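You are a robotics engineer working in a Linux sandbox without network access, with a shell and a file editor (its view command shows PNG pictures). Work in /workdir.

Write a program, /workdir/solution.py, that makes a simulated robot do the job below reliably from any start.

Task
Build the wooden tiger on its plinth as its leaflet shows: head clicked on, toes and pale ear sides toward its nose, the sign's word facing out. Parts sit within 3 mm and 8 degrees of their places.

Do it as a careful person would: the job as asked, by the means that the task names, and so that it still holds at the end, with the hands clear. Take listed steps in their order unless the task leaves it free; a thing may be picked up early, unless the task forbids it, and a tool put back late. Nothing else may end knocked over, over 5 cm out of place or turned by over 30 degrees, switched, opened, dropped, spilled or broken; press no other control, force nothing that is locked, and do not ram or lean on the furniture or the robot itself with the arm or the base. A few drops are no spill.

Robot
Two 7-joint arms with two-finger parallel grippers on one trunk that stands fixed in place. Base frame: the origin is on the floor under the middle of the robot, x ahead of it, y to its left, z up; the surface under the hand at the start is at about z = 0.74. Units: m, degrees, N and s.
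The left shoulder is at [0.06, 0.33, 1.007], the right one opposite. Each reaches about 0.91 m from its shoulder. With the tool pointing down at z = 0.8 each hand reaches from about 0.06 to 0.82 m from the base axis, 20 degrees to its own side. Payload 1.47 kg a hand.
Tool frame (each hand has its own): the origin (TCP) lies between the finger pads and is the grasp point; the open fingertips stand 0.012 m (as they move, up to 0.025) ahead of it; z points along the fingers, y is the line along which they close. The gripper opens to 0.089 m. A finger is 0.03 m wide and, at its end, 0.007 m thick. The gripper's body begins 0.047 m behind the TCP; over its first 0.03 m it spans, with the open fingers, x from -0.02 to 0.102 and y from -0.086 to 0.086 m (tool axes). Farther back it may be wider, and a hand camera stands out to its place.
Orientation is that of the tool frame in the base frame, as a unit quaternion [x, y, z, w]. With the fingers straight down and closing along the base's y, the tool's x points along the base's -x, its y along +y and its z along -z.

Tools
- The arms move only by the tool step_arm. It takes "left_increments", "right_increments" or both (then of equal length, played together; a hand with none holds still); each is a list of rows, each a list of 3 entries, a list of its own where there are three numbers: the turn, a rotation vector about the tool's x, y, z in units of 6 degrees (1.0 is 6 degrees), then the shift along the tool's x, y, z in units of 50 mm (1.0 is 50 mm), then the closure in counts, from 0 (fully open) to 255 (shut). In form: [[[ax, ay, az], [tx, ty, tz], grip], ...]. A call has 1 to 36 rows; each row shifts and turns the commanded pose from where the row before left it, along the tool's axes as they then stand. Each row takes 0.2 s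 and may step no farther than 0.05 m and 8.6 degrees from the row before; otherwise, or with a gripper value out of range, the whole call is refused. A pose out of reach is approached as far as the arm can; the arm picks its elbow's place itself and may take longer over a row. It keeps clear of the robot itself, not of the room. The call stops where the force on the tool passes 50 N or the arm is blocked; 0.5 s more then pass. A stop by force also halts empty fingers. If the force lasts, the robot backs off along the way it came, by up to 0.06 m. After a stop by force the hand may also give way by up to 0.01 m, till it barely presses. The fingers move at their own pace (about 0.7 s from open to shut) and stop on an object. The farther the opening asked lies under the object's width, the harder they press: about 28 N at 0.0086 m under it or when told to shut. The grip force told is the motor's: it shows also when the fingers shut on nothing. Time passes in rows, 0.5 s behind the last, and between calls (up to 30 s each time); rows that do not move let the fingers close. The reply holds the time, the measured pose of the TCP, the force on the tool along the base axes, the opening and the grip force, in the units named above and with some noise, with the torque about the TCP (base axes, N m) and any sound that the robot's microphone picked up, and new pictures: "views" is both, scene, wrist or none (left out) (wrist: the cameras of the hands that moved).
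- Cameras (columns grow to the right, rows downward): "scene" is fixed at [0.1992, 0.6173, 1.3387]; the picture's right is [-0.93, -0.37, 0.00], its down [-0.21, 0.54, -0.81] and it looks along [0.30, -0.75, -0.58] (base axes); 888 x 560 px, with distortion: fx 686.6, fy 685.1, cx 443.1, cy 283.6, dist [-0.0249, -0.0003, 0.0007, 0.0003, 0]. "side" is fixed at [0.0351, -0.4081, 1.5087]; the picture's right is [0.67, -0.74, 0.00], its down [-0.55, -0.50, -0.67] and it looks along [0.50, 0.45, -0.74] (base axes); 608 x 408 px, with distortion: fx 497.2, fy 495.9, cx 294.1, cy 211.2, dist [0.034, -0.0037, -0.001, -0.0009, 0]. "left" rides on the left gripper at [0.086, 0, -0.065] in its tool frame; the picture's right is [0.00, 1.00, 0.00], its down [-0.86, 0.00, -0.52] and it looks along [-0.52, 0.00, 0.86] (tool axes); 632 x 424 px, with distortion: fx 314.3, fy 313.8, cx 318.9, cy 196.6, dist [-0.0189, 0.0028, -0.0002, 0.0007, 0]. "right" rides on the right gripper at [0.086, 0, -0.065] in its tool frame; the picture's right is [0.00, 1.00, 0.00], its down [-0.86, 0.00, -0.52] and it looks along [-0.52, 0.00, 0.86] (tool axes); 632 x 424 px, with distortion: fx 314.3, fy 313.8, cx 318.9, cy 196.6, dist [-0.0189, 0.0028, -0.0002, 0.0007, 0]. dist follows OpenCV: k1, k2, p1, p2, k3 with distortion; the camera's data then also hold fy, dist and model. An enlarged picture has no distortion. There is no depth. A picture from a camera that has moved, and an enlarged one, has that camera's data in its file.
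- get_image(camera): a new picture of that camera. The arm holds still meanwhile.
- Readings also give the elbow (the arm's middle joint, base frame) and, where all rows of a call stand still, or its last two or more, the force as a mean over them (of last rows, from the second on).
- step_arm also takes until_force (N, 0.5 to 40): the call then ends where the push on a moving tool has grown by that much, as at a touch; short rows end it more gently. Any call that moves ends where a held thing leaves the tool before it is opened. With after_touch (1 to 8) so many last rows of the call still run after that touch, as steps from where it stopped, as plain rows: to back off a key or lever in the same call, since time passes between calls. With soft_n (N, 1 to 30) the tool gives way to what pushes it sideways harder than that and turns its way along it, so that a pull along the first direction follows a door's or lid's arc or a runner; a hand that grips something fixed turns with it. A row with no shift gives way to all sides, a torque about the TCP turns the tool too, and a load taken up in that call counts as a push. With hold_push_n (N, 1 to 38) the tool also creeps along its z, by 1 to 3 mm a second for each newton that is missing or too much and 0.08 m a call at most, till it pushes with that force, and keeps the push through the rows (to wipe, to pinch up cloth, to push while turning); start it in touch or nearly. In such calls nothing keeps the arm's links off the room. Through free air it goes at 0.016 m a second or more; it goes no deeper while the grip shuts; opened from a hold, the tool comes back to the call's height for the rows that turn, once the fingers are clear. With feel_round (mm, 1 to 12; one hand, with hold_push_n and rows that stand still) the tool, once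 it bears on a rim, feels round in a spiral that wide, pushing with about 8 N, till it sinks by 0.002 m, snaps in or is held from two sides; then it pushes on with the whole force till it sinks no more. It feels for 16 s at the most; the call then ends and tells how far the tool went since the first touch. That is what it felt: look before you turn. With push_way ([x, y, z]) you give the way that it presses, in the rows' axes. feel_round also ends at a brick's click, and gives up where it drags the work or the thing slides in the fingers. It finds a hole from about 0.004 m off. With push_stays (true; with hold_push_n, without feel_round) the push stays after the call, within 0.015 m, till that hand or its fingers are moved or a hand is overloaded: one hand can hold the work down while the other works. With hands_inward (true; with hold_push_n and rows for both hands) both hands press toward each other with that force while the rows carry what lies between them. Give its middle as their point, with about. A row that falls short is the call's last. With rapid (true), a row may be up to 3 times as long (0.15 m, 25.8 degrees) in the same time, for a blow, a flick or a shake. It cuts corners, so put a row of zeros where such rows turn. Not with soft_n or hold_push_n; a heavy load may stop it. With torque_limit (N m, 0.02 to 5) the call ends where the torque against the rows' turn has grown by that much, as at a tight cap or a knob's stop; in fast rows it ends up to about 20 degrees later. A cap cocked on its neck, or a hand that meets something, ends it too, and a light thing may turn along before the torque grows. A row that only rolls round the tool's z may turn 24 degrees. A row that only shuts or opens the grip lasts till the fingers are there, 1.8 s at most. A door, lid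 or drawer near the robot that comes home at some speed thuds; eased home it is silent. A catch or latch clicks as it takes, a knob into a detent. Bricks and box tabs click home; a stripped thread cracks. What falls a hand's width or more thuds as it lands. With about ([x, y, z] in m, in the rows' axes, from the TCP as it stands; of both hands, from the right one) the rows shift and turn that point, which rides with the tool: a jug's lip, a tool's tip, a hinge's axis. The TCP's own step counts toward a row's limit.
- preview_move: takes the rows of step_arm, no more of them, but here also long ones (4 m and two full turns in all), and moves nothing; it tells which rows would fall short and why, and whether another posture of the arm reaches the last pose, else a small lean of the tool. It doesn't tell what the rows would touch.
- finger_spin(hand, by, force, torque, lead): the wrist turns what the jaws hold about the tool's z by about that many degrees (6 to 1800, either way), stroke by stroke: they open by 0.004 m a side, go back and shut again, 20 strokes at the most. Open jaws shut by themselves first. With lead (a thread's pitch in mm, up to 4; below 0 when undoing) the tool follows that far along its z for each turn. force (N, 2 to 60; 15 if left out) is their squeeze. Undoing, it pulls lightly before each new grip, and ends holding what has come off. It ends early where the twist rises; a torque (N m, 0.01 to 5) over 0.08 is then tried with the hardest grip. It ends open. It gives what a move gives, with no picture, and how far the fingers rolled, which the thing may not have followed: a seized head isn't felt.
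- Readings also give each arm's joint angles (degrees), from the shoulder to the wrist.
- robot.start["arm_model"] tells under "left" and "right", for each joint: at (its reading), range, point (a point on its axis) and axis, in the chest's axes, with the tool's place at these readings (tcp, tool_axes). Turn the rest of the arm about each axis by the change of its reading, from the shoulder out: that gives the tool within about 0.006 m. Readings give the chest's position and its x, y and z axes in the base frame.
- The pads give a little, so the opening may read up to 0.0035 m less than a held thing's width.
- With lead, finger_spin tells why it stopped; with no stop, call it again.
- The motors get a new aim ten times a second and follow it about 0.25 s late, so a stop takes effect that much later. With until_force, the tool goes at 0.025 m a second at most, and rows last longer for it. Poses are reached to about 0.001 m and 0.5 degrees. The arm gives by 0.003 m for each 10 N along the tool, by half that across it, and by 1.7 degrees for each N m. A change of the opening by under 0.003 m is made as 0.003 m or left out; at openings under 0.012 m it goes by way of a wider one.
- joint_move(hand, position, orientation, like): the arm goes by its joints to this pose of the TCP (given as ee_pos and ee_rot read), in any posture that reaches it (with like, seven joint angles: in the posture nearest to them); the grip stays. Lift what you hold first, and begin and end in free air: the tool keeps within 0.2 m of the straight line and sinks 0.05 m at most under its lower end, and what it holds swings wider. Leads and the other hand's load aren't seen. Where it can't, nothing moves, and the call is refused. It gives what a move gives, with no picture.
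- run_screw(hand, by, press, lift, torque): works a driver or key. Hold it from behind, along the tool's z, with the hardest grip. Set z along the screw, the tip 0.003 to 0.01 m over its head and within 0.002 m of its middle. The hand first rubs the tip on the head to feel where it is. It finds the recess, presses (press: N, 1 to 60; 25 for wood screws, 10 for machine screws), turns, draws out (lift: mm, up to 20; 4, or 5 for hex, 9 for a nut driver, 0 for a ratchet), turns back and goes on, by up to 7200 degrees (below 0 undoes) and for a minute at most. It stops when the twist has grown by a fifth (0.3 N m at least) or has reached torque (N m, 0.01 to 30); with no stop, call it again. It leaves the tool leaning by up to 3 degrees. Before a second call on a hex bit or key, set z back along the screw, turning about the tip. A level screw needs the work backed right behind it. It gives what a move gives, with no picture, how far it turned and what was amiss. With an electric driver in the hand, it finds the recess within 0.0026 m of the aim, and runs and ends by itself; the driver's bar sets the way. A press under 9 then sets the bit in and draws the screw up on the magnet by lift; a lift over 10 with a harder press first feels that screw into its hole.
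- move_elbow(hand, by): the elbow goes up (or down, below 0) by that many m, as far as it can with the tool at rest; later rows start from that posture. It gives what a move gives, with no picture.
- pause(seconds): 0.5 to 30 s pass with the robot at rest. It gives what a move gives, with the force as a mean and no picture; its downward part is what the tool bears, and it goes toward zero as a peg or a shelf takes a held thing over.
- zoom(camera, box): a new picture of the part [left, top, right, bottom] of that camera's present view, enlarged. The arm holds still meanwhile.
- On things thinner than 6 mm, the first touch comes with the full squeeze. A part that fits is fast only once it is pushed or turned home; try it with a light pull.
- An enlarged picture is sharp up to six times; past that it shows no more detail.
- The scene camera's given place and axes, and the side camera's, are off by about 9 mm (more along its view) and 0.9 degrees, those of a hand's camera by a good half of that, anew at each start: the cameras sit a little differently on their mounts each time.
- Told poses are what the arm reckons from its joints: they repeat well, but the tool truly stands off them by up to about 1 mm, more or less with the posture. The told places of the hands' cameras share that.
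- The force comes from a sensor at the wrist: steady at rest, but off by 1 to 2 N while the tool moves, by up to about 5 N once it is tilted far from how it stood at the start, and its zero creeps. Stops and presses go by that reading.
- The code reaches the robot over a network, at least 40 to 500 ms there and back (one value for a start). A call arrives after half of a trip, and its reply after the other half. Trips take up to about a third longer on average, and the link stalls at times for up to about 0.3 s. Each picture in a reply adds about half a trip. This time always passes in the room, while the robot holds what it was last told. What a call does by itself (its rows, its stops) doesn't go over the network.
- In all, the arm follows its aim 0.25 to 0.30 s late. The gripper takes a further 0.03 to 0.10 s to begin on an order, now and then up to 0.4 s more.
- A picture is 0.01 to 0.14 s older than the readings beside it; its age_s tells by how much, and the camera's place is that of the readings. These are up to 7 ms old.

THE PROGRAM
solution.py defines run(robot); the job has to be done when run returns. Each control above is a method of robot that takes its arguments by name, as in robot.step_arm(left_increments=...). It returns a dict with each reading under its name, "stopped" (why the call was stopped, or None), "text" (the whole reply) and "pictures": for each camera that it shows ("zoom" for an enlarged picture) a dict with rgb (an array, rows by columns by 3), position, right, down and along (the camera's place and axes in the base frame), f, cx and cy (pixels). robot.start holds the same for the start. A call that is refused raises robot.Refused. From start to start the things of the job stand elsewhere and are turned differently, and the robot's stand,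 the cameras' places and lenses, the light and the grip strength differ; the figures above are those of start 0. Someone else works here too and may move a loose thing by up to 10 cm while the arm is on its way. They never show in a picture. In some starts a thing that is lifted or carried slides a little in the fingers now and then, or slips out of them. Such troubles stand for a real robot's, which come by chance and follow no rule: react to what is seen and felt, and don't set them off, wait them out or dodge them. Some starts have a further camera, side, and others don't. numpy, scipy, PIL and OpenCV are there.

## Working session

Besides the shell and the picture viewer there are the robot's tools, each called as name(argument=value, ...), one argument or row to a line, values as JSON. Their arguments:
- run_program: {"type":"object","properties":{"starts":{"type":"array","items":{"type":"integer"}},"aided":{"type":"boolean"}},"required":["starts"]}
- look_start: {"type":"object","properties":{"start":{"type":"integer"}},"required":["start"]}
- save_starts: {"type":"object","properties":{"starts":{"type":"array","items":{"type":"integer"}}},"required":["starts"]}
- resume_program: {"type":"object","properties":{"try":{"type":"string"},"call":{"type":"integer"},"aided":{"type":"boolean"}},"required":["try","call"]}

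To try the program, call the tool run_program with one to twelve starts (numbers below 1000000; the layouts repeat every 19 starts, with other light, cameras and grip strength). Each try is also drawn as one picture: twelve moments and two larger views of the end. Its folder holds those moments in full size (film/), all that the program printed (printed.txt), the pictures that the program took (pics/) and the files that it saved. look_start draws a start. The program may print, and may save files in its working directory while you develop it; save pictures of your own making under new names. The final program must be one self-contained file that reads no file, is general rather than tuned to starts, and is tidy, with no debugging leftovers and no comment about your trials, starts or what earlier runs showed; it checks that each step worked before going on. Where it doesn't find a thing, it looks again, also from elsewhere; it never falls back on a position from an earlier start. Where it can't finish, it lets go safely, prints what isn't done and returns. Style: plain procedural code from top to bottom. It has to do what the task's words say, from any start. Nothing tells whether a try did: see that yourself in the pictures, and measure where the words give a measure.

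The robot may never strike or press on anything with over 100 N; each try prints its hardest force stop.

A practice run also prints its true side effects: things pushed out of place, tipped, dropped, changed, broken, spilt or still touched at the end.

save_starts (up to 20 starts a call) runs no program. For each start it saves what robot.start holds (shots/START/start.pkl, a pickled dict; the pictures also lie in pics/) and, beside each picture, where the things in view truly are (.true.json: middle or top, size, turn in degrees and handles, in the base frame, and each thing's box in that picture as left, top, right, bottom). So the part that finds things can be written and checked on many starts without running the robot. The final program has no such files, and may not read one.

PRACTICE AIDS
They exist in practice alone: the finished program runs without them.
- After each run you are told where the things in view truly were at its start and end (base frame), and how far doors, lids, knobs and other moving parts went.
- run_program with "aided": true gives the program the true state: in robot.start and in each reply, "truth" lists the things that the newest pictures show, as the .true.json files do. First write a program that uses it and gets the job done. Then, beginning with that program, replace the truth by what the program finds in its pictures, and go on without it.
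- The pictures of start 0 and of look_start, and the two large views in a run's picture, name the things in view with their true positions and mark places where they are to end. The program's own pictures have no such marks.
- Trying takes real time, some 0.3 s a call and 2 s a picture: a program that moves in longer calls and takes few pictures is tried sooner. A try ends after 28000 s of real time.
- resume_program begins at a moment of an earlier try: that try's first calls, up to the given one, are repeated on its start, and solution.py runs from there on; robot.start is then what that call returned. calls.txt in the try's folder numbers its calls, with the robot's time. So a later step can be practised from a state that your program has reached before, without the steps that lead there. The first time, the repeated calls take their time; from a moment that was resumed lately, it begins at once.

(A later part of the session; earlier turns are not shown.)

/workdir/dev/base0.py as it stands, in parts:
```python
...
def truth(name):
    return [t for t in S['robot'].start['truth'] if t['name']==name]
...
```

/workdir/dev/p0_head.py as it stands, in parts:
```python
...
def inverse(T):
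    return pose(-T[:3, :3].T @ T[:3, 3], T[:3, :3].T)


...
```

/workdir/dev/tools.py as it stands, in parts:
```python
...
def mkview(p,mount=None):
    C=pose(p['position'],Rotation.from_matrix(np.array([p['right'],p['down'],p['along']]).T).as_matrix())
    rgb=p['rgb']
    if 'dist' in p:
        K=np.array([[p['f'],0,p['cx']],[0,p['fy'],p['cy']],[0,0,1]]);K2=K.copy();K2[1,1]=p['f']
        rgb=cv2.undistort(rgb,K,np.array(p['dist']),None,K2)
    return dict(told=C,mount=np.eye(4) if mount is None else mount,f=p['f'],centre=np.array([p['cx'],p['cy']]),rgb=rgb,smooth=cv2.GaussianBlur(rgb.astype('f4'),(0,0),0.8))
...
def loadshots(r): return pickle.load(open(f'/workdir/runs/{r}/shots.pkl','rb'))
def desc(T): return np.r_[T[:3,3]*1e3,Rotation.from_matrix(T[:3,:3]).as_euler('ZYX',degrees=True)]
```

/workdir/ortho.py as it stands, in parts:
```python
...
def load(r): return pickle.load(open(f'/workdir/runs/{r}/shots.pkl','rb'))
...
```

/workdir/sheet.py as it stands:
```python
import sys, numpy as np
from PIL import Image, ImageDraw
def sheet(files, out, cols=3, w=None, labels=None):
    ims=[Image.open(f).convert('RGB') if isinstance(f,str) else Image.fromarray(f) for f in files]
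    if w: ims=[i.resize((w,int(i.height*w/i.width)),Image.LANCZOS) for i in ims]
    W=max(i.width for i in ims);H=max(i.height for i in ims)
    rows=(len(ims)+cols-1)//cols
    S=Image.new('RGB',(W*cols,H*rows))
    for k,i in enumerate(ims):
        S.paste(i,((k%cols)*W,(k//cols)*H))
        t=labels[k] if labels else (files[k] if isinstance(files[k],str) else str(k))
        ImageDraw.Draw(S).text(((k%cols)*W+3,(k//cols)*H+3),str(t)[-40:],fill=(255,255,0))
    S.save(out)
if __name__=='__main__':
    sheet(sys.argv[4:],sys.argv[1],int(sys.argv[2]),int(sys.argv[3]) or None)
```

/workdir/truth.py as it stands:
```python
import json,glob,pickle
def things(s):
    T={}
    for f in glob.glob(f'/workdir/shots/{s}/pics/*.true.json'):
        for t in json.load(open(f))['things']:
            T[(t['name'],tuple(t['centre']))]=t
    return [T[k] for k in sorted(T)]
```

```bash
cd /workdir; mkdir -p keep; cp /tmp/*.pkl keep/; python3 -c "
import pickle,numpy as np
D,m=pickle.load(open('/tmp/cal4.pkl','rb'));print({k:round(float(v),2) for k,v in D.items()})
s=pickle.load(open('shots/0/start.pkl','rb'));print(s.keys());print(s['arm_model']);print(s['text'][:1500])
"; python3 -c "
import truth
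for t in truth.things(0): print(t)
"; cat dev/cal1.py | head -80
```

```text
{'ph': 20.91, 'pch': 0.5, 'lh': 69.02, 'rH': 15.0, 'fr2': 9.49, 'pfx': -56.22, 'phx': 40.03, 'pcy': 14.93, 'pdy': 17.06, 'pl': 37.13, 'pw': 25.14, 'sx': -0.06, 'sy': -40.24, 'sl': 71.22, 'sw': 7.04, 'ptl': 199.6, 'ptw': 114.6, 'ax': 6.01, 'fz': 14.0, 'fb': 3.5, 'fr': 3.02, 'toe': -9.99, 'toey': 4.0, 'fr0': 9.39, 'fr1': 10.87, 'fb0': 39.82, 'fb1': 42.58, 'frb': 9.91, 'ltop': 57.99, 'lpr': 4.0, 'h0': 26.11, 'h1': 35.92, 'h2': 38.88, 'h3': 42.99, 'h4': 45.85, 'h5': 49.98, 'h6': 52.9, 'hr0': 9.37, 'hr1': 12.43, 'hr2': 13.35, 'hr3': 13.75, 'hr4': 13.89, 'hr5': 14.03, 'hr6': 13.86, 'hr7': 12.07, 'bh': 52.18, 'br': 8.84, 'nx': -48.13, 'nr': 4.96, 'ntop': 79.23, 'st0': -28.05, 'std': 14.02, 'stw': 5.45, 'tx': 54.36, 'thl': 8.87, 'thw': 8.26, 'hl': 25.0, 'hr': 7.73, 'ex': 4.05, 'ey': 15.52, 'ehl': 6.83, 'ehw': 10.85, 'mz0': 4.14, 'mz1': 21.8, 'mw': 15.01, 'mx': -38.93, 'mr': 5.73, 'nsx': -39.97, 'nsw': 5.33, 'nz0': 16.71, 'nz1': 22.77, 'eyy': 11.8, 'eyz': 28.64, 'eyr': 6.02, 'eyp': 3.3, 'hsr': 5.3, 'rr': 24.4, 'rz0': 3.5, 'rz1': 11.5, 'rr0': 19.0, 'rr1': 19.0, 'rh': 6.0, 'er': 11.31, 'ez': 22.64, 'et': 3.86, 'ew': 7.24, 'epr': 7.55, 'epz': 23.13, 'etab': 11.0, 'lx': 31.12, 'lz0': 14.34, 'lz1': 32.19, 'tp': 11.99, 'tc': 7.94, 'tc1': 15.24, 'tc2': 18.37, 'tr': 6.02, 'ts0': 22.04, 'ts1': 25.04, 'ts2': 30.04, 'ts3': 33.06, 'tk0': 33.85, 'tk1': 46.08, 'tx1': 4.06, 'tk2': 56.49, 'tx2': 13.35, 'tk3': 67.23, 'tx3': 20.04, 'tb': 76.06, 'te0': 82.56, 'te1': 86.6, 'ter': 3.75, 'stl': 160.0, 'stw2': 95.0, 'sth': 15.84, 'ssx': 0.0, 'ssy': -28.0, 'sex0': -55.0, 'sex1': -5.0, 'sex2': 44.78, 'sey': 25.45, 'shl': 8.39, 'shw': 8.4}
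dict_keys(['stopped', 'text', 'time', 'left_ee_pos', 'left_ee_rot', 'left_ft_force', 'left_torque', 'left_finger_gap', 'left_grip_force', 'left_joint angles', 'left_elbow', 'right_ee_pos', 'right_ee_rot', 'right_ft_force', 'right_torque', 'right_finger_gap', 'right_grip_force', 'right_joint angles', 'right_elbow', 'chest position', 'chest axes', 'pictures', 'arm_model'])
{'left': {'at': [39.91, -13.6, -13.61, 115.24, -3.22, 78.06, -152.63], 'range': [[-175.0, 175.0], [-116.0, 118.0], [-175.0, 175.0], [-3.0, 181.0], [-175.0, 175.0], [-95.0, 178.0], [-175.0, 175.0]], 'point': [[0.06, 0.33, 0.0], [0.06, 0.33, 0.0], [0.0072, 0.3742, 0.2848], [0.0531, 0.3518, 0.2968], [0.367, 0.1945, 0.3013], [0.367, 0.1945, 0.3013], [0.4345, 0.1596, 0.2043]], 'axis': [[0.0, 0.0, -1.0], [0.6415, 0.7671, 0.0], [0.1803, -0.1508, -0.972], [0.4481, 0.8923, -0.0553], [-0.8689, 0.4493, 0.2077], [0.4592, 0.8883, -0.0004], [0.0009, -0.0001, 1.0]], 'slides': [False, False, False, False, False, False, False], 'tcp': [0.4343, 0.1596, 0.0545], 'tool_axes': [[-1.0, -0.0006, 0.0009], [-0.0006, 1.0, 0.0001], [-0.0009, 0.0001, -1.0]]}, 'right': {'at': [-64.77, 30.74, 90.52, 106.66, -31.84, 75.94, -145.69], 'range': [[-175.0, 175.0], [-116.0, 118.0], [-175.0, 175.0], [-3.0, 181.0], [-175.0, 175.0], [-95.0, 178.0], [-175.0, 175.0]], 'point': [[0.06, -0.33, 0.0], [0.06, -0.33, 0.0], [0.1239, -0.4655, 0.2518], [0.1712, -0.4427, 0.2521], [0.4817, -0.2798, 0.2331], [0.4817, -0.2798, 0.2331], [0.5445, -0.237, 0.1361]], 'axis': [[0.0, 0.0, 1.0], [0.9046, 0.4263, 0.0], [0.2179, -0.4624, 0.8595], [-0.3745, 0.7736, 0.5112], [0.8009, 0.5477, -0.2421], [-0.5647, 0.8253, -0.0009], [0.0012, -0.0002, -1.0]], 'slides': [False, False, False, False, False, False, False], 'tcp': [0.5447, -0.237, -0.0137], 'tool_axes': [[-1.0, -0.0013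, -0.0012], [-0.0013, 1.0, -0.0002], [0.0012, -0.0002, -1.0]]}}
time: 0.0
left_ee_pos: [0.4342, 0.1599, 1.0615]
left_ee_rot: [-0.001, 1.0, 0.0, -0.001]
left_ft_force: [0.0, 0.0, 0.0]
left_torque: [0.0, 0.0, 0.0]
left_finger_gap: 0.0887
left_grip_force: 0.1
left_joint angles: [39.9, -13.6, -13.6, 115.2, -3.2, 78.1, -152.6]
left_elbow: [0.053, 0.3517, 1.304]
right_ee_pos: [0.5448, -0.2369, 0.9932]
right_ee_rot: [-0.001, 1.0, 0.0, 0.001]
right_ft_force: [0.0, 0.0, 0.0]
right_torque: [0.0, 0.0, 0.0]
right_finger_gap: 0.0887
right_grip_force: 0.1
right_joint angles: [-64.8, 30.7, 90.5, 106.7, -31.8, 75.9, -145.7]
right_elbow: [0.1711, -0.4429, 1.2589]
chest position: [0.0001, 0.0001, 1.0071]
chest axes: [[1.0, 0.0004, 0.0], [-0.0004, 1.0, 0.0], [0.0, 0.0, 1.0]]
{'name': 'front leg', 'centre': [0.397, 0.057, 0.774], 'size': [0.036, 0.024, 0.069], 'yaw': 2.0, 'tilt': 0, 'foot_top_z': [0.74, 0.809], 'box': [211, 36, 247, 79]}
{'name': 'front leg', 'centre': [0.665, -0.043, 0.774], 'size': [0.036, 0.024, 0.069], 'yaw': -51.0, 'tilt': 0, 'foot_top_z': [0.74, 0.809], 'box': [178, 226, 206, 247]}
{'name': 'hind leg', 'centre': [0.525, 0.191, 0.774], 'size': [0.038, 0.028, 0.069], 'yaw': -106.0, 'tilt': 0, 'foot_top_z': [0.74, 0.809], 'box': [330, 145, 361, 183]}
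{'name': 'hind leg', 'centre': [0.596, 0.196, 0.774], 'size': [0.038, 0.028, 0.069], 'yaw': -33.0, 'tilt': 0, 'foot_top_z': [0.74, 0.809], 'box': [332, 189, 360, 234]}
{'name': 'leaf sprig', 'centre': [0.485, -0.39, 0.795], 'size': [0.044, 0.044, 0.101], 'yaw': -90.0, 'tilt': 0, 'foot_top_z': [0.745, 0.846]}
{'name': 'long rose stem', 'centre': [0.606, -0.388, 0.832], 'size': [0.04, 0.04, 0.174], 'yaw': -90.0, 'tilt': 1, 'foot_top_z': [0.745, 0.919]}
{'name': 'name sign', 'centre': [0.562, -0.24, 0.761], 'size': [0.07, 0.006, 0.034], 'yaw': -75.0, 'tilt': 0, 'foot_top_z': [0.744, 0.778], 'box': [1, 174, 58, 197]}
{'name': 'neck ruff', 'centre': [0.578, -0.079, 0.747], 'size': [0.049, 0.049, 0.015], 'yaw': -157.0, 'tilt': 0, 'foot_top_z': [0.74, 0.755], 'box': [137, 174, 173, 205]}
{'name': 'parts stand', 'centre': [0.589, -0.232, 0.748], 'size': [0.16, 0.095, 0.017], 'yaw': -75.0, 'tilt': 0, 'foot_top_z': [0.74, 0.757], 'box': [-19, 152, 121, 235]}
{'name': 'short rose stem', 'centre': [0.545, -0.39, 0.812], 'size': [0.04, 0.04, 0.134], 'yaw': -90.0, 'tilt': 0, 'foot_top_z': [0.745, 0.879]}
{'name': 'tiger body', 'centre': [0.413, 0.214, 0.779], 'size': [0.14, 0.056, 0.079], 'yaw': -14.0, 'tilt': 0, 'foot_top_z': [0.74, 0.819], 'box': [332, -5, 424, 142]}
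{'name': 'tiger ear', 'centre': [0.599, -0.173, 0.763], 'size': [0.008, 0.023, 0.034], 'yaw': -75.0, 'tilt': 0, 'foot_top_z': [0.746, 0.78], 'box': [78, 201, 97, 218]}
{'name': 'tiger ear', 'centre': [0.612, -0.221, 0.763], 'size': [0.008, 0.023, 0.034], 'yaw': -75.0, 'tilt': 0, 'foot_top_z': [0.746, 0.78], 'box': [47, 208, 68, 225]}
{'name': 'tiger head', 'centre': [0.442, -0.109, 0.763], 'size': [0.064, 0.056, 0.046], 'yaw': 151.0, 'tilt': 0, 'foot_top_z': [0.74, 0.786], 'box': [57, 59, 129, 123]}
{'name': 'tiger plinth', 'centre': [0.551, 0.07, 0.751], 'size': [0.2, 0.115, 0.022], 'yaw': -178.0, 'tilt': 0, 'foot_top_z': [0.74, 0.762], 'box': [195, 100, 302, 238]}
{'name': 'tiger tail', 'centre': [0.42, -0.274, 0.748], 'size': [0.036, 0.016, 0.088], 'yaw': -44.0, 'tilt': 95, 'foot_top_z': [0.732, 0.763], 'box': [-26, 68, 5, 96]}
for f in('p0_head','p1_shapes','p3_fit','models_par','tools'): exec(open(f'/workdir/dev/{f}.py').read())
M=build(D)
sh=loadshots('003_start4')+loadshots('004_start4')
sh=[s for i,s in enumerate(sh) if 'plinth' in s['tag'] and 'dist' not in s['pic'] and not 8<=i<18]
mount=np.eye(4)
V=[mkview(s['pic'],mount) for s in sh]
T0=pose([.422,.103,.74],about(Z,92))
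out=[]
for v in V:
    t=time.time()
    T,q=fit(M['plinth'],[(v,np.eye(4),[])],T0,prior((.02,.02,.01),(1,1,5)),0.012)
    print(desc(T),round(q,2),round(time.time()-t,2));out.append(overlay(v,[(M['plinth'],T)]))
sheet(out[:12],'/tmp/a.png',4,474)
```

```bash
cd /workdir; python3 -c "
from sheet import sheet
sheet(['shots/%d/pics/'%s+f for s in (0,4,7,12) for f in ('000_scene.png',)],'/tmp/a.png',2,888)
" || ls shots/0/pics; ls runs/004_start4 runs/004_start4/pics | head -80
```

```text
runs/004_start4:
calls.txt
film
film.png
pics
printed.txt
shots.pkl
solution.py

runs/004_start4/pics:
000_left.json
000_left.png
000_right.json
000_right.png
000_scene.json
000_scene.png
000_side.json
000_side.png
005_zoom.json
005_zoom.png
007_zoom.json
007_zoom.png
010_zoom.json
010_zoom.png
012_zoom.json
012_zoom.png
014_zoom.json
014_zoom.png
018_zoom.json
018_zoom.png
021_zoom.json
021_zoom.png
023_zoom.json
023_zoom.png
025_zoom.json
025_zoom.png
028_zoom.json
028_zoom.png
032_zoom.json
032_zoom.png
035_zoom.json
035_zoom.png
038_zoom.json
038_zoom.png
041_zoom.json
041_zoom.png
043_zoom.json
043_zoom.png
046_zoom.json
046_zoom.png
049_zoom.json
049_zoom.png
052_zoom.json
052_zoom.png
054_zoom.json
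054_zoom.png
057_zoom.json
057_zoom.png
059_zoom.json
059_zoom.png
063_zoom.json
063_zoom.png
065_zoom.json
065_zoom.png
068_zoom.json
068_zoom.png
071_zoom.json
071_zoom.png
074_zoom.json
074_zoom.png
076_zoom.json
076_zoom.png
080_zoom.json
080_zoom.png
082_zoom.json
082_zoom.png
085_zoom.json
085_zoom.png
087_zoom.json
087_zoom.png
```

View /tmp/a.png

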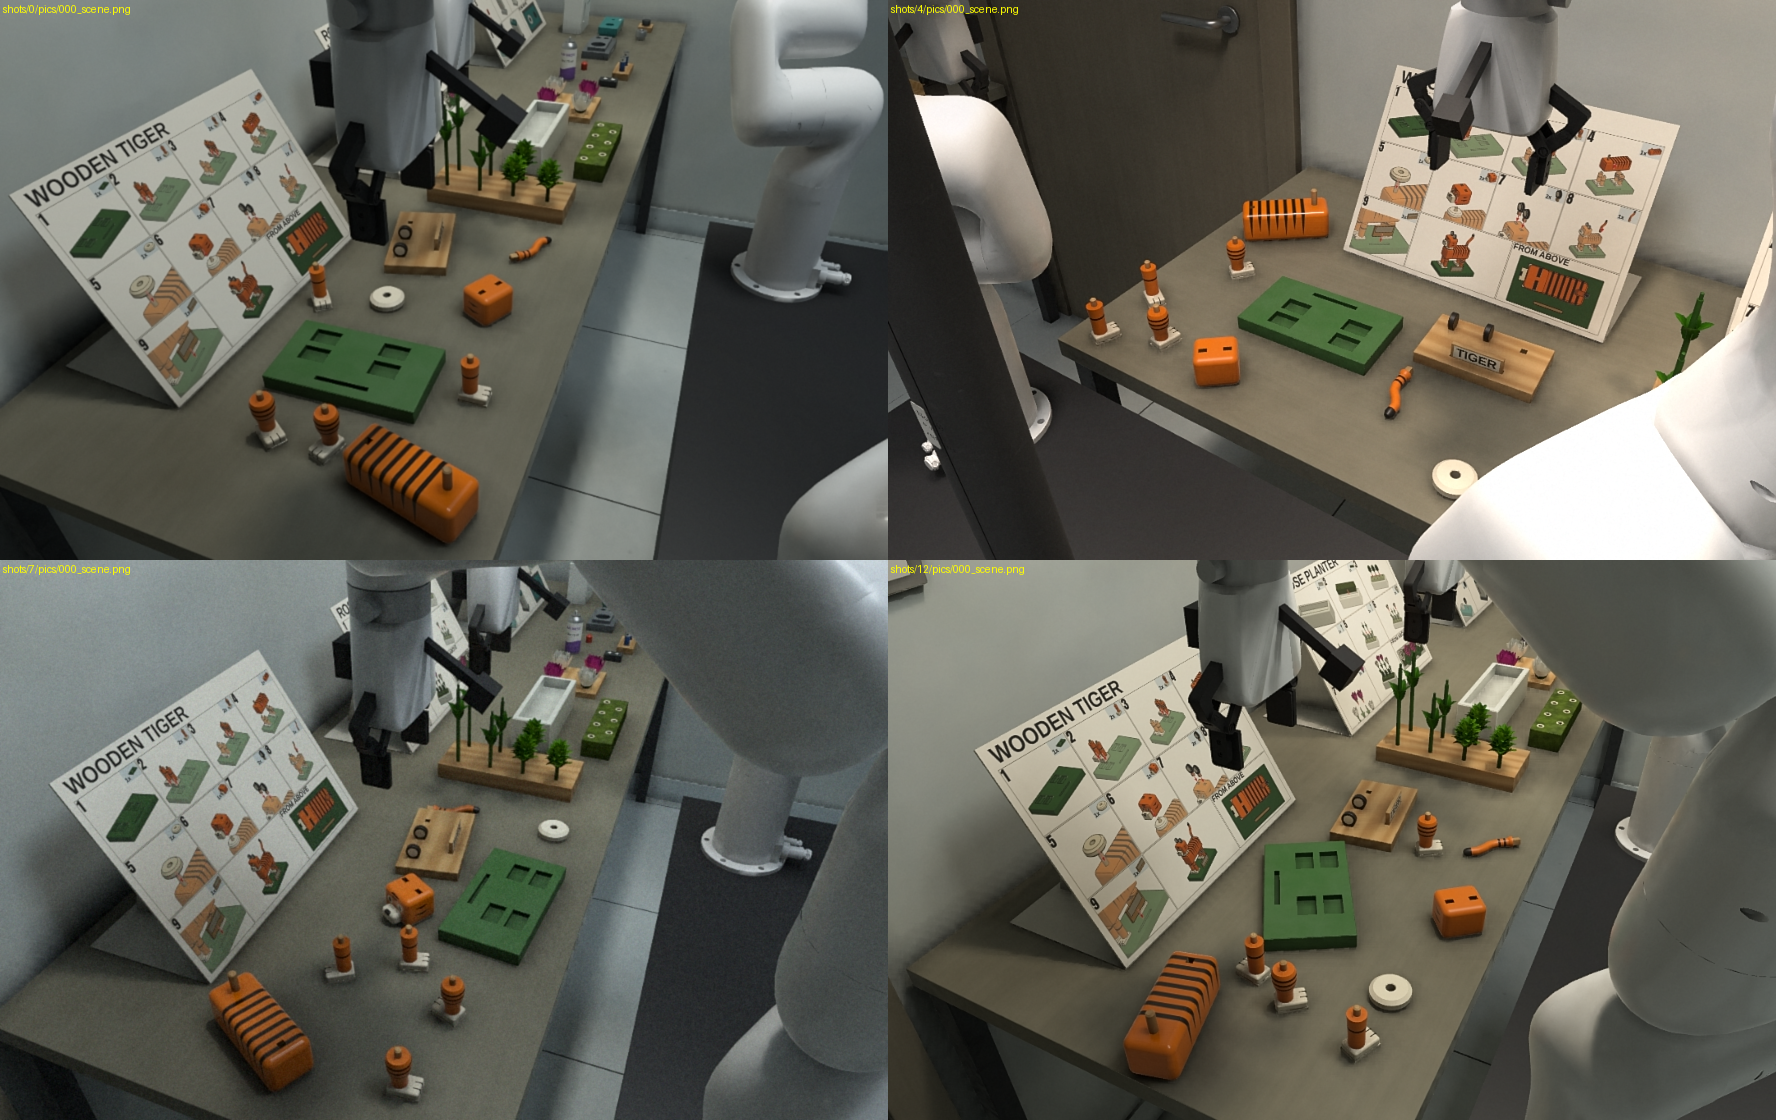

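```bash
cd /workdir; python3 -c "
import truth,numpy as np
for s in range(19):
    T=truth.things(s)
    print(s,' | '.join('%s %d,%d,%d'%(t['name'].split()[-1][:4] if 'leg' not in t['name'] else t['name'][0]+'leg',t['centre'][0]*100,t['centre'][1]*100,t['yaw']) for t in T if t['name'] not in('tiger ear','name sign')))
"; cat ortho.py
```

```text
0 fleg 39,5,2 | fleg 66,-4,-51 | hleg 52,19,-106 | hleg 59,19,-33 | spri 48,-39,-90 | stem 60,-38,-90 | ruff 57,-7,-157 | stan 58,-23,-75 | stem 54,-39,-90 | body 41,21,-14 | head 44,-10,151 | plin 55,7,-178 | tail 42,-27,-44
1 fleg 30,24,-134 | fleg 54,43,-105 | hleg 30,34,-139 | hleg 52,15,-159 | spri 32,-24,-90 | spri 38,-24,-90 | stem 50,-23,-90 | ruff 54,5,14 | stem 44,-24,-90 | body 44,35,-126 | head 25,1,16 | plin 40,16,-91 | tail 33,-11,174
2 fleg 35,11,-32 | fleg 37,22,92 | hleg 49,32,53 | hleg 49,24,177 | spri 42,-34,-90 | spri 48,-34,-90 | ruff 69,-22,-154 | stan 56,-15,-90 | stem 54,-34,-90 | body 60,28,-117 | head 44,-6,58 | plin 55,7,173 | tail 64,-5,129
3 fleg 34,15,-153 | fleg 42,19,143 | hleg 28,2,-172 | hleg 43,26,23 | spri 38,-39,-90 | stem 50,-38,-90 | ruff 54,-6,138 | stan 50,-22,-73 | stem 44,-39,-90 | body 56,16,80 | head 31,-25,-73 | plin 38,0,-87 | tail 52,4,-50
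4 fleg 24,34,158 | fleg 34,34,59 | hleg 28,26,169 | hleg 46,28,141 | spri 32,-34,-90 | spri 38,-34,-90 | stem 50,-33,-90 | ruff 27,-16,-140 | stem 44,-34,-90 | body 60,29,127 | head 27,16,-141 | plin 42,10,92 | tail 36,-5,-95
5 fleg 26,0,178 | fleg 29,39,-124 | hleg 29,26,-165 | hleg 38,35,-69 | spri 38,-28,-90 | stem 50,-28,-90 | ruff 54,15,-2 | stan 42,-12,-120 | stem 44,-28,-90 | body 49,35,107 | head 28,16,-99 | plin 42,14,-89 | tail 54,2,6
6 fleg 27,32,129 | fleg 40,33,162 | hleg 28,26,14 | hleg 46,21,-39 | spri 38,-34,-90 | stem 50,-33,-90 | ruff 33,11,-30 | stan 51,-18,-77 | stem 44,-34,-90 | body 57,33,-170 | head 34,-22,146 | plin 48,3,0 | tail 34,0,-151
7 fleg 44,7,16 | fleg 52,12,-147 | hleg 37,13,162 | hleg 38,25,6 | spri 43,-39,-90 | stem 55,-44,-90 | stem 55,-38,-90 | ruff 34,-27,95 | stem 49,-39,-90 | body 55,25,152 | head 49,-1,-122 | plin 36,-7,86 | tail 52,-27,-85
8 fleg 34,40,169 | fleg 37,29,72 | hleg 28,10,136 | hleg 52,8,-136 | spri 38,-28,-90 | stem 50,-28,-90 | ruff 32,-3,171 | stan 50,-14,-102 | stem 44,-28,-90 | body 45,37,1 | head 30,-14,-178 | plin 41,13,-84 | tail 23,-2,129
9 fleg 33,0,-83 | fleg 39,17,-105 | hleg 30,23,-1 | hleg 54,3,-143 | spri 43,-39,-90 | stem 55,-38,-90 | ruff 62,-20,-86 | stan 50,-21,-82 | stem 49,-39,-90 | body 48,25,-6 | head 32,-8,-76 | plin 43,1,-90 | tail 54,-5,-18
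10 fleg 34,-7,149 | fleg 41,25,123 | hleg 33,3,3 | hleg 36,19,-8 | spri 37,-39,-90 | spri 43,-39,-90 | stem 55,-38,-90 | ruff 37,-17,-23 | stem 49,-39,-90 | body 54,21,89 | head 37,-27,-38 | plin 53,0,117 | tail 64,-23,-149
11 fleg 36,20,67 | fleg 37,28,61 | hleg 26,32,-50 | hleg 31,17,89 | spri 38,-34,-90 | stem 50,-33,-90 | ruff 28,5,-30 | stan 44,-14,-89 | stem 44,-34,-90 | body 49,29,-57 | head 28,-4,16 | plin 47,6,-159 | tail 55,-15,-130
12 fleg 29,20,67 | fleg 45,16,171 | hleg 35,-15,32 | hleg 39,18,39 | spri 32,-39,-90 | spri 38,-39,-90 | stem 50,-38,-90 | ruff 29,12,162 | stem 44,-39,-90 | body 48,27,-75 | head 27,-3,129 | plin 46,1,121 | tail 27,-20,118
13 fleg 40,28,-40 | fleg 53,13,-16 | hleg 32,41,77 | hleg 61,23,-120 | spri 37,-28,-90 | spri 43,-28,-90 | stem 55,-28,-90 | ruff 33,-10,-68 | stem 49,-28,-90 | body 52,31,83 | head 57,4,76 | plin 37,10,-45 | tail 66,-21,157
14 fleg 33,7,-143 | fleg 44,3,172 | hleg 36,24,139 | hleg 55,39,-151 | spri 43,-24,-90 | stem 55,-23,-90 | ruff 30,-17,-119 | stan 55,-3,-110 | stem 49,-24,-90 | body 43,37,-110 | head 38,-7,147 | plin 54,18,-84 | tail 42,22,-1
15 fleg 36,9,17 | fleg 40,32,77 | hleg 41,23,153 | hleg 48,33,28 | spri 42,-34,-90 | spri 48,-34,-90 | stem 60,-33,-90 | ruff 45,-14,-37 | stem 54,-34,-90 | body 61,28,-111 | head 37,-19,82 | plin 53,6,-40 | tail 49,-23,16
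16 fleg 36,29,54 | fleg 45,26,59 | hleg 37,39,72 | hleg 39,22,68 | stem 55,-28,-90 | stem 55,-34,-90 | ruff 60,-4,-21 | stem 49,-35,-90 | stem 49,-28,-90 | body 56,29,-122 | head 32,-14,126 | plin 50,8,-1 | tail 58,-20,-107
17 fleg 46,21,-179 | fleg 63,11,-110 | hleg 34,11,6 | hleg 35,19,-76 | spri 42,-34,-90 | spri 48,-34,-90 | stem 60,-33,-90 | ruff 42,-20,63 | stem 54,-34,-90 | body 60,26,77 | head 38,3,-115 | plin 49,6,-90 | tail 62,-1,-119
18 fleg 50,3,37 | fleg 54,34,142 | hleg 50,17,125 | hleg 50,24,158 | spri 43,-34,-90 | stem 55,-33,-90 | ruff 38,-16,146 | stan 51,-18,-103 | stem 49,-34,-90 | body 58,9,101 | head 37,-26,99 | plin 36,7,-58 | tail 54,-4,89
import numpy as np,cv2,pickle
from scipy.spatial.transform import Rotation as Rot
def load(r): return pickle.load(open(f'/workdir/runs/{r}/shots.pkl','rb'))
def cam(c):
    C=np.eye(4);C[:3,:3]=np.array([c['right'],c['down'],c['along']]).T;C[:3,3]=c['position'];return C
def ortho(c,O,U,V,ur,vr,ppm,C=None,grid=10):
    C=cam(c) if C is None else C
    u,v=np.meshgrid(np.arange(ur[0],ur[1],1/ppm),np.arange(vr[1],vr[0],-1/ppm))
    P=np.array(O)+(u[...,None]*np.array(U)+v[...,None]*np.array(V))/1e3
    q=(P-C[:3,3])@C[:3,:3]
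    im=cv2.remap(c['rgb'],(c['f']*q[...,0]/q[...,2]+c['cx']).astype('f4'),(c['f']*q[...,1]/q[...,2]+c['cy']).astype('f4'),cv2.INTER_CUBIC)
    im=(255*(im/255.)**.6).astype('u1');o=im.copy()
    for a in range(int(np.ceil(ur[0]/grid))*grid,ur[1],grid):
        x=int((a-ur[0])*ppm);cv2.line(o,(x,0),(x,2000),(0,255,255));cv2.putText(im,str(a),(x,10),0,.35,(255,255,0))
    for a in range(int(np.ceil(vr[0]/grid))*grid,vr[1],grid):
        y=int((vr[1]-a)*ppm);cv2.line(o,(0,y),(2000,y),(0,255,255));cv2.putText(im,str(a),(0,y),0,.35,(255,255,0))
    return cv2.addWeighted(im,.75,o,.25,0)
```

```bash
cd /workdir; cat > /tmp/t.py <<'E'
for f in('p0_head','p1_shapes','p2_hand','p3_fit','tools'): exec(open(f'/workdir/dev/{f}.py').read())
sh=loadshots('005_start4')
print([ (i,s['tag']) for i,s in enumerate(sh)])
for s in sh[:60:3]:
    v=mkview(s['pic']);print(s['hand'],desc(inverse(s['tool'])@v['told']),np.round(s['q']))
sheet([(255*(s['pic']['rgb']/255.)**.6).astype('u1') for s in sh if s['tag']=='hand'],'/tmp/a.png',3)
E
python3 /tmp/t.py; head -c 1500 runs/005_start4/calls.txt; grep -m3 -A22 "^time" runs/005_start4/printed.txt | head -40
```

```text
[(0, 'fingerA0'), (1, 'fingerA64'), (2, 'fingerA128'), (3, 'fingerA192'), (4, 'fingerA230'), (5, 'fingerA255'), (6, 'fingerB255'), (7, 'own255'), (8, 'fingerB230'), (9, 'own230'), (10, 'fingerB192'), (11, 'own192'), (12, 'fingerB128'), (13, 'own128'), (14, 'fingerB64'), (15, 'own64'), (16, 'fingerB0'), (17, 'own0'), (18, 'hand'), (19, 'hand'), (20, 'hand'), (21, 'in hind leg'), (22, 'show hind leg'), (23, 'show hind leg'), (24, 'show hind leg'), (25, 'in tiger body'), (26, 'show tiger body'), (27, 'show tiger body'), (28, 'show tiger body'), (29, 'in tiger head'), (30, 'show tiger head'), (31, 'show tiger head'), (32, 'show tiger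 head'), (33, 'in neck ruff'), (34, 'show neck ruff'), (35, 'show neck ruff'), (36, 'show neck ruff'), (37, 'in tiger ear'), (38, 'show tiger ear'), (39, 'show tiger ear'), (40, 'show tiger ear'), (41, 'in name sign'), (42, 'show name sign'), (43, 'show name sign'), (44, 'show name sign')]
right [ 86.43  -0.14 -64.06  89.93   0.08 -31.03] [ 13. -22.  -4. 142.  72.  71.  66.]
right [ 86.43  -0.14 -64.06  89.94   0.09 -31.03] [ 13. -22.  -4. 142.  72.  71.  66.]
right [ 86.52  -0.14 -64.02  89.94   0.09 -31.03] [ 13. -22.  -4. 142.  72.  71.  66.]
left [ 85.59   0.09 -65.46  89.94   0.02 -31.28] [ 30. -12.   4. 124.   1.  68. 123.]
right [ 86.52  -0.14 -64.02  89.94   0.09 -31.03] [ 13. -22.  -4. 142.  72.  71.  66.]
left [ 85.59   0.09 -65.46  89.94   0.02 -31.28] [ 30. -12.   4. 124.   1.  68. 123.]
right [ 86.52  -0.14 -64.02  89.94   0.09 -31.03] [ 13. -22.  -4. 142.  72.  71.  66.]
left [ 86.17   0.71 -65.36  89.97  -0.05 -31.27] [  7. -11.  -0. 132.   0.  59.  58.]
right [ 87.25  -0.25 -64.13  90.06   0.15 -31.19] [  8.  -1. -13. 148.  89.  98.  33.]
right [ 86.93  -0.24 -63.67  90.02   0.11 -31.11] [ 12. -18.  -3. 145.  75.  69.  57.]
right [ 86.84  -0.3  -64.22  90.05  -0.   -31.06] [ 11. -18.  -2. 145.  76.  69.  57.]
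left [ 86.5   -0.62 -65.36  89.94   0.04 -31.05] [ 67.  15.   0. 102.  -0.  64. -73.]
right [ 87.5   -0.1  -64.03  90.1    0.08 -31.17] [  8.  -1. -13. 148.  89.  99.  33.]
right [ 86.91   0.15 -63.64  90.04   0.06 -31.17] [ 11. -18.  -2. 145.  76.  69.  57.]
right [ 86.77   0.02 -64.04  90.05  -0.08 -31.1 ] [ 11. -18.  -2. 145.  75.  69.  57.]
1 5.3 s joint_move
2 8.3 s joint_move
3 10.8 s joint_move
4 11.7 s step_arm
5 12.0 s zoom
6 13.3 s step_arm
7 13.5 s zoom
8 14.8 s step_arm
9 15.0 s zoom
10 16.6 s step_arm
11 16.9 s zoom
12 18.1 s step_arm
13 18.4 s zoom
14 19.7 s step_arm
15 19.9 s zoom
16 22.8 s joint_move
17 23.8 s step_arm
18 24.0 s zoom
19 24.4 s get_image
20 25.7 s step_arm
21 25.9 s zoom
22 26.3 s get_image
23 27.6 s step_arm
24 27.9 s zoom
25 28.3 s get_image
26 29.6 s step_arm
27 29.9 s zoom
28 30.3 s get_image
29 31.7 s step_arm
30 32.0 s zoom
31 32.4 s get_image
32 33.6 s step_arm
33 33.9 s zoom
34 34.2 s get_image
35 34.6 s get_image
36 39.2 s joint_move
37 39.4 s get_image
38 42.3 s joint_move
39 42.6 s get_image
40 45.1 s joint_move
41 47.5 s joint_move
42 49.6 s step_arm
43 51.2 s step_arm
44 53.1 s step_arm
45 54.6 s step_arm
46 56.4 s pause
47 56.6 s zoom
48 58.4 s joint_move
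49 60.9 s joint_move
50 61.1 s zoom
51 64.0 s joint_move
52 64.2 s zoom
53 66.6 s joint_move
54 68.1 s joint_move
55 68.4 s zoom
56 71.2 s joint_move
57 73.4 s joint_move
58 74.8 s step_arm
59 76.7 s step_arm
60 78.0 s step_arm
61 79.6 s step_arm
62 80.6 s joint_move
63 83.7 s joint_move
64 85.1 s step_arm
65 86.7 s step_arm
66 88.1 s step_arm
67 89.6 s step_arm
68 91.4 s pause
69 91.7 s zoom
70 94.4 s joint_move
71 97.0 s joint_move
72 97.2 s zoom
73 100.1 s joint_move
74 100.4 s zoom
75 102.8 s joint_move
76 104.3 s joint_move
77 104.6 s zoom
78 107.4 s joint_move
79 110.8 s joint_move
80 112.3 s step_arm
81 113.6 s stime: 76.7
left_ee_pos: [0.4643, 0.2842, 0.8001]
left_ee_rot: [0.903, 0.429, -0.002, -0.003]
left_ft_force: [-0.4, 0.0, -0.3]
left_torque: [-0.01, -0.07, 0.01]
left_finger_gap: 0.0275
left_grip_force: 27.6
left_joint angles: [4.2, 5.9, 2.2, 141.3, -0.6, 33.2, 57.8]
left_elbow: [0.1421, 0.322, 1.293]
right_ee_pos: [0.3498, -0.3998, 1.1495]
right_ee_rot: [-0.707, 0.707, -0.002, -0.001]
right_ft_force: [-0.2, -0.8, 0.3]
right_torque: [0.12, -0.04, -0.01]
right_finger_gap: 0.0889
right_grip_force: 0.2
right_joint angles: [-14.3, -32.1, 0.6, 116.0, 0.2, 95.9, 76.2]
right_elbow: [-0.047, -0.3021, 1.2829]
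left joints allow a turn about the tool's z of: [230.0, -120.0]
chest position: [0.0, 0.0001, 1.0069]
chest axes: [[1.0, 0.0, 0.0], [0.0, 1.0, 0.0], [0.0, 0.0, 1.0]]
stopped in row 4 (left hand): the force on the tool changed by as much as was asked; the commanded pose now lies on the row's line, as far along as the tool got
move left 4 err mm [ 0.3 -0.7  0.9] deg [-0.26  0.   -0.18] [4.1, -11.0, 2.2, 131.8, 0.6, 59.0, 57.2]
jmove right dt 1.0 dq 1.0 err mm [-0.1  0.1  0.1] deg [0.08 0.24 0.  ] [-14.3, -32.1, 0.6, 116.0, 0.2, 95.9, 76.2] [-14. -32.  -0. 116.  -0.  96.  76.]
--
time: 113.6
left_ee_pos: [0.6077, 0.2929, 0.8161]
left_ee_rot: [0.895, -0.445, 0.0, 0.001]
left_ft_force: [-2.3, -0.3, 4.6]
left_torque: [0.0, -0.2, -0.02]
left_finger_gap: 0.044
left_grip_force: 0.0
left_joint angles: [3.5, 25.8, 0.4, 108.8, -0.1, 45.4, -48.9]
left_elbow: [0.2339, 0.319, 1.248]
right_ee_pos: [0.3497, -0.3995, 1.1497]
right_ee_rot: [-0.706, 0.708, 0.001, 0.0]
right_ft_force: [0.1, -0.4, 0.2]
right_torque: [0.06, 0.02, 0.0]
right_finger_gap: 0.0889
right_grip_force: 0.0
right_joint angles: [-14.0, -31.9, 0.3, 115.8, 0.2, 96.1, 76.4]
```

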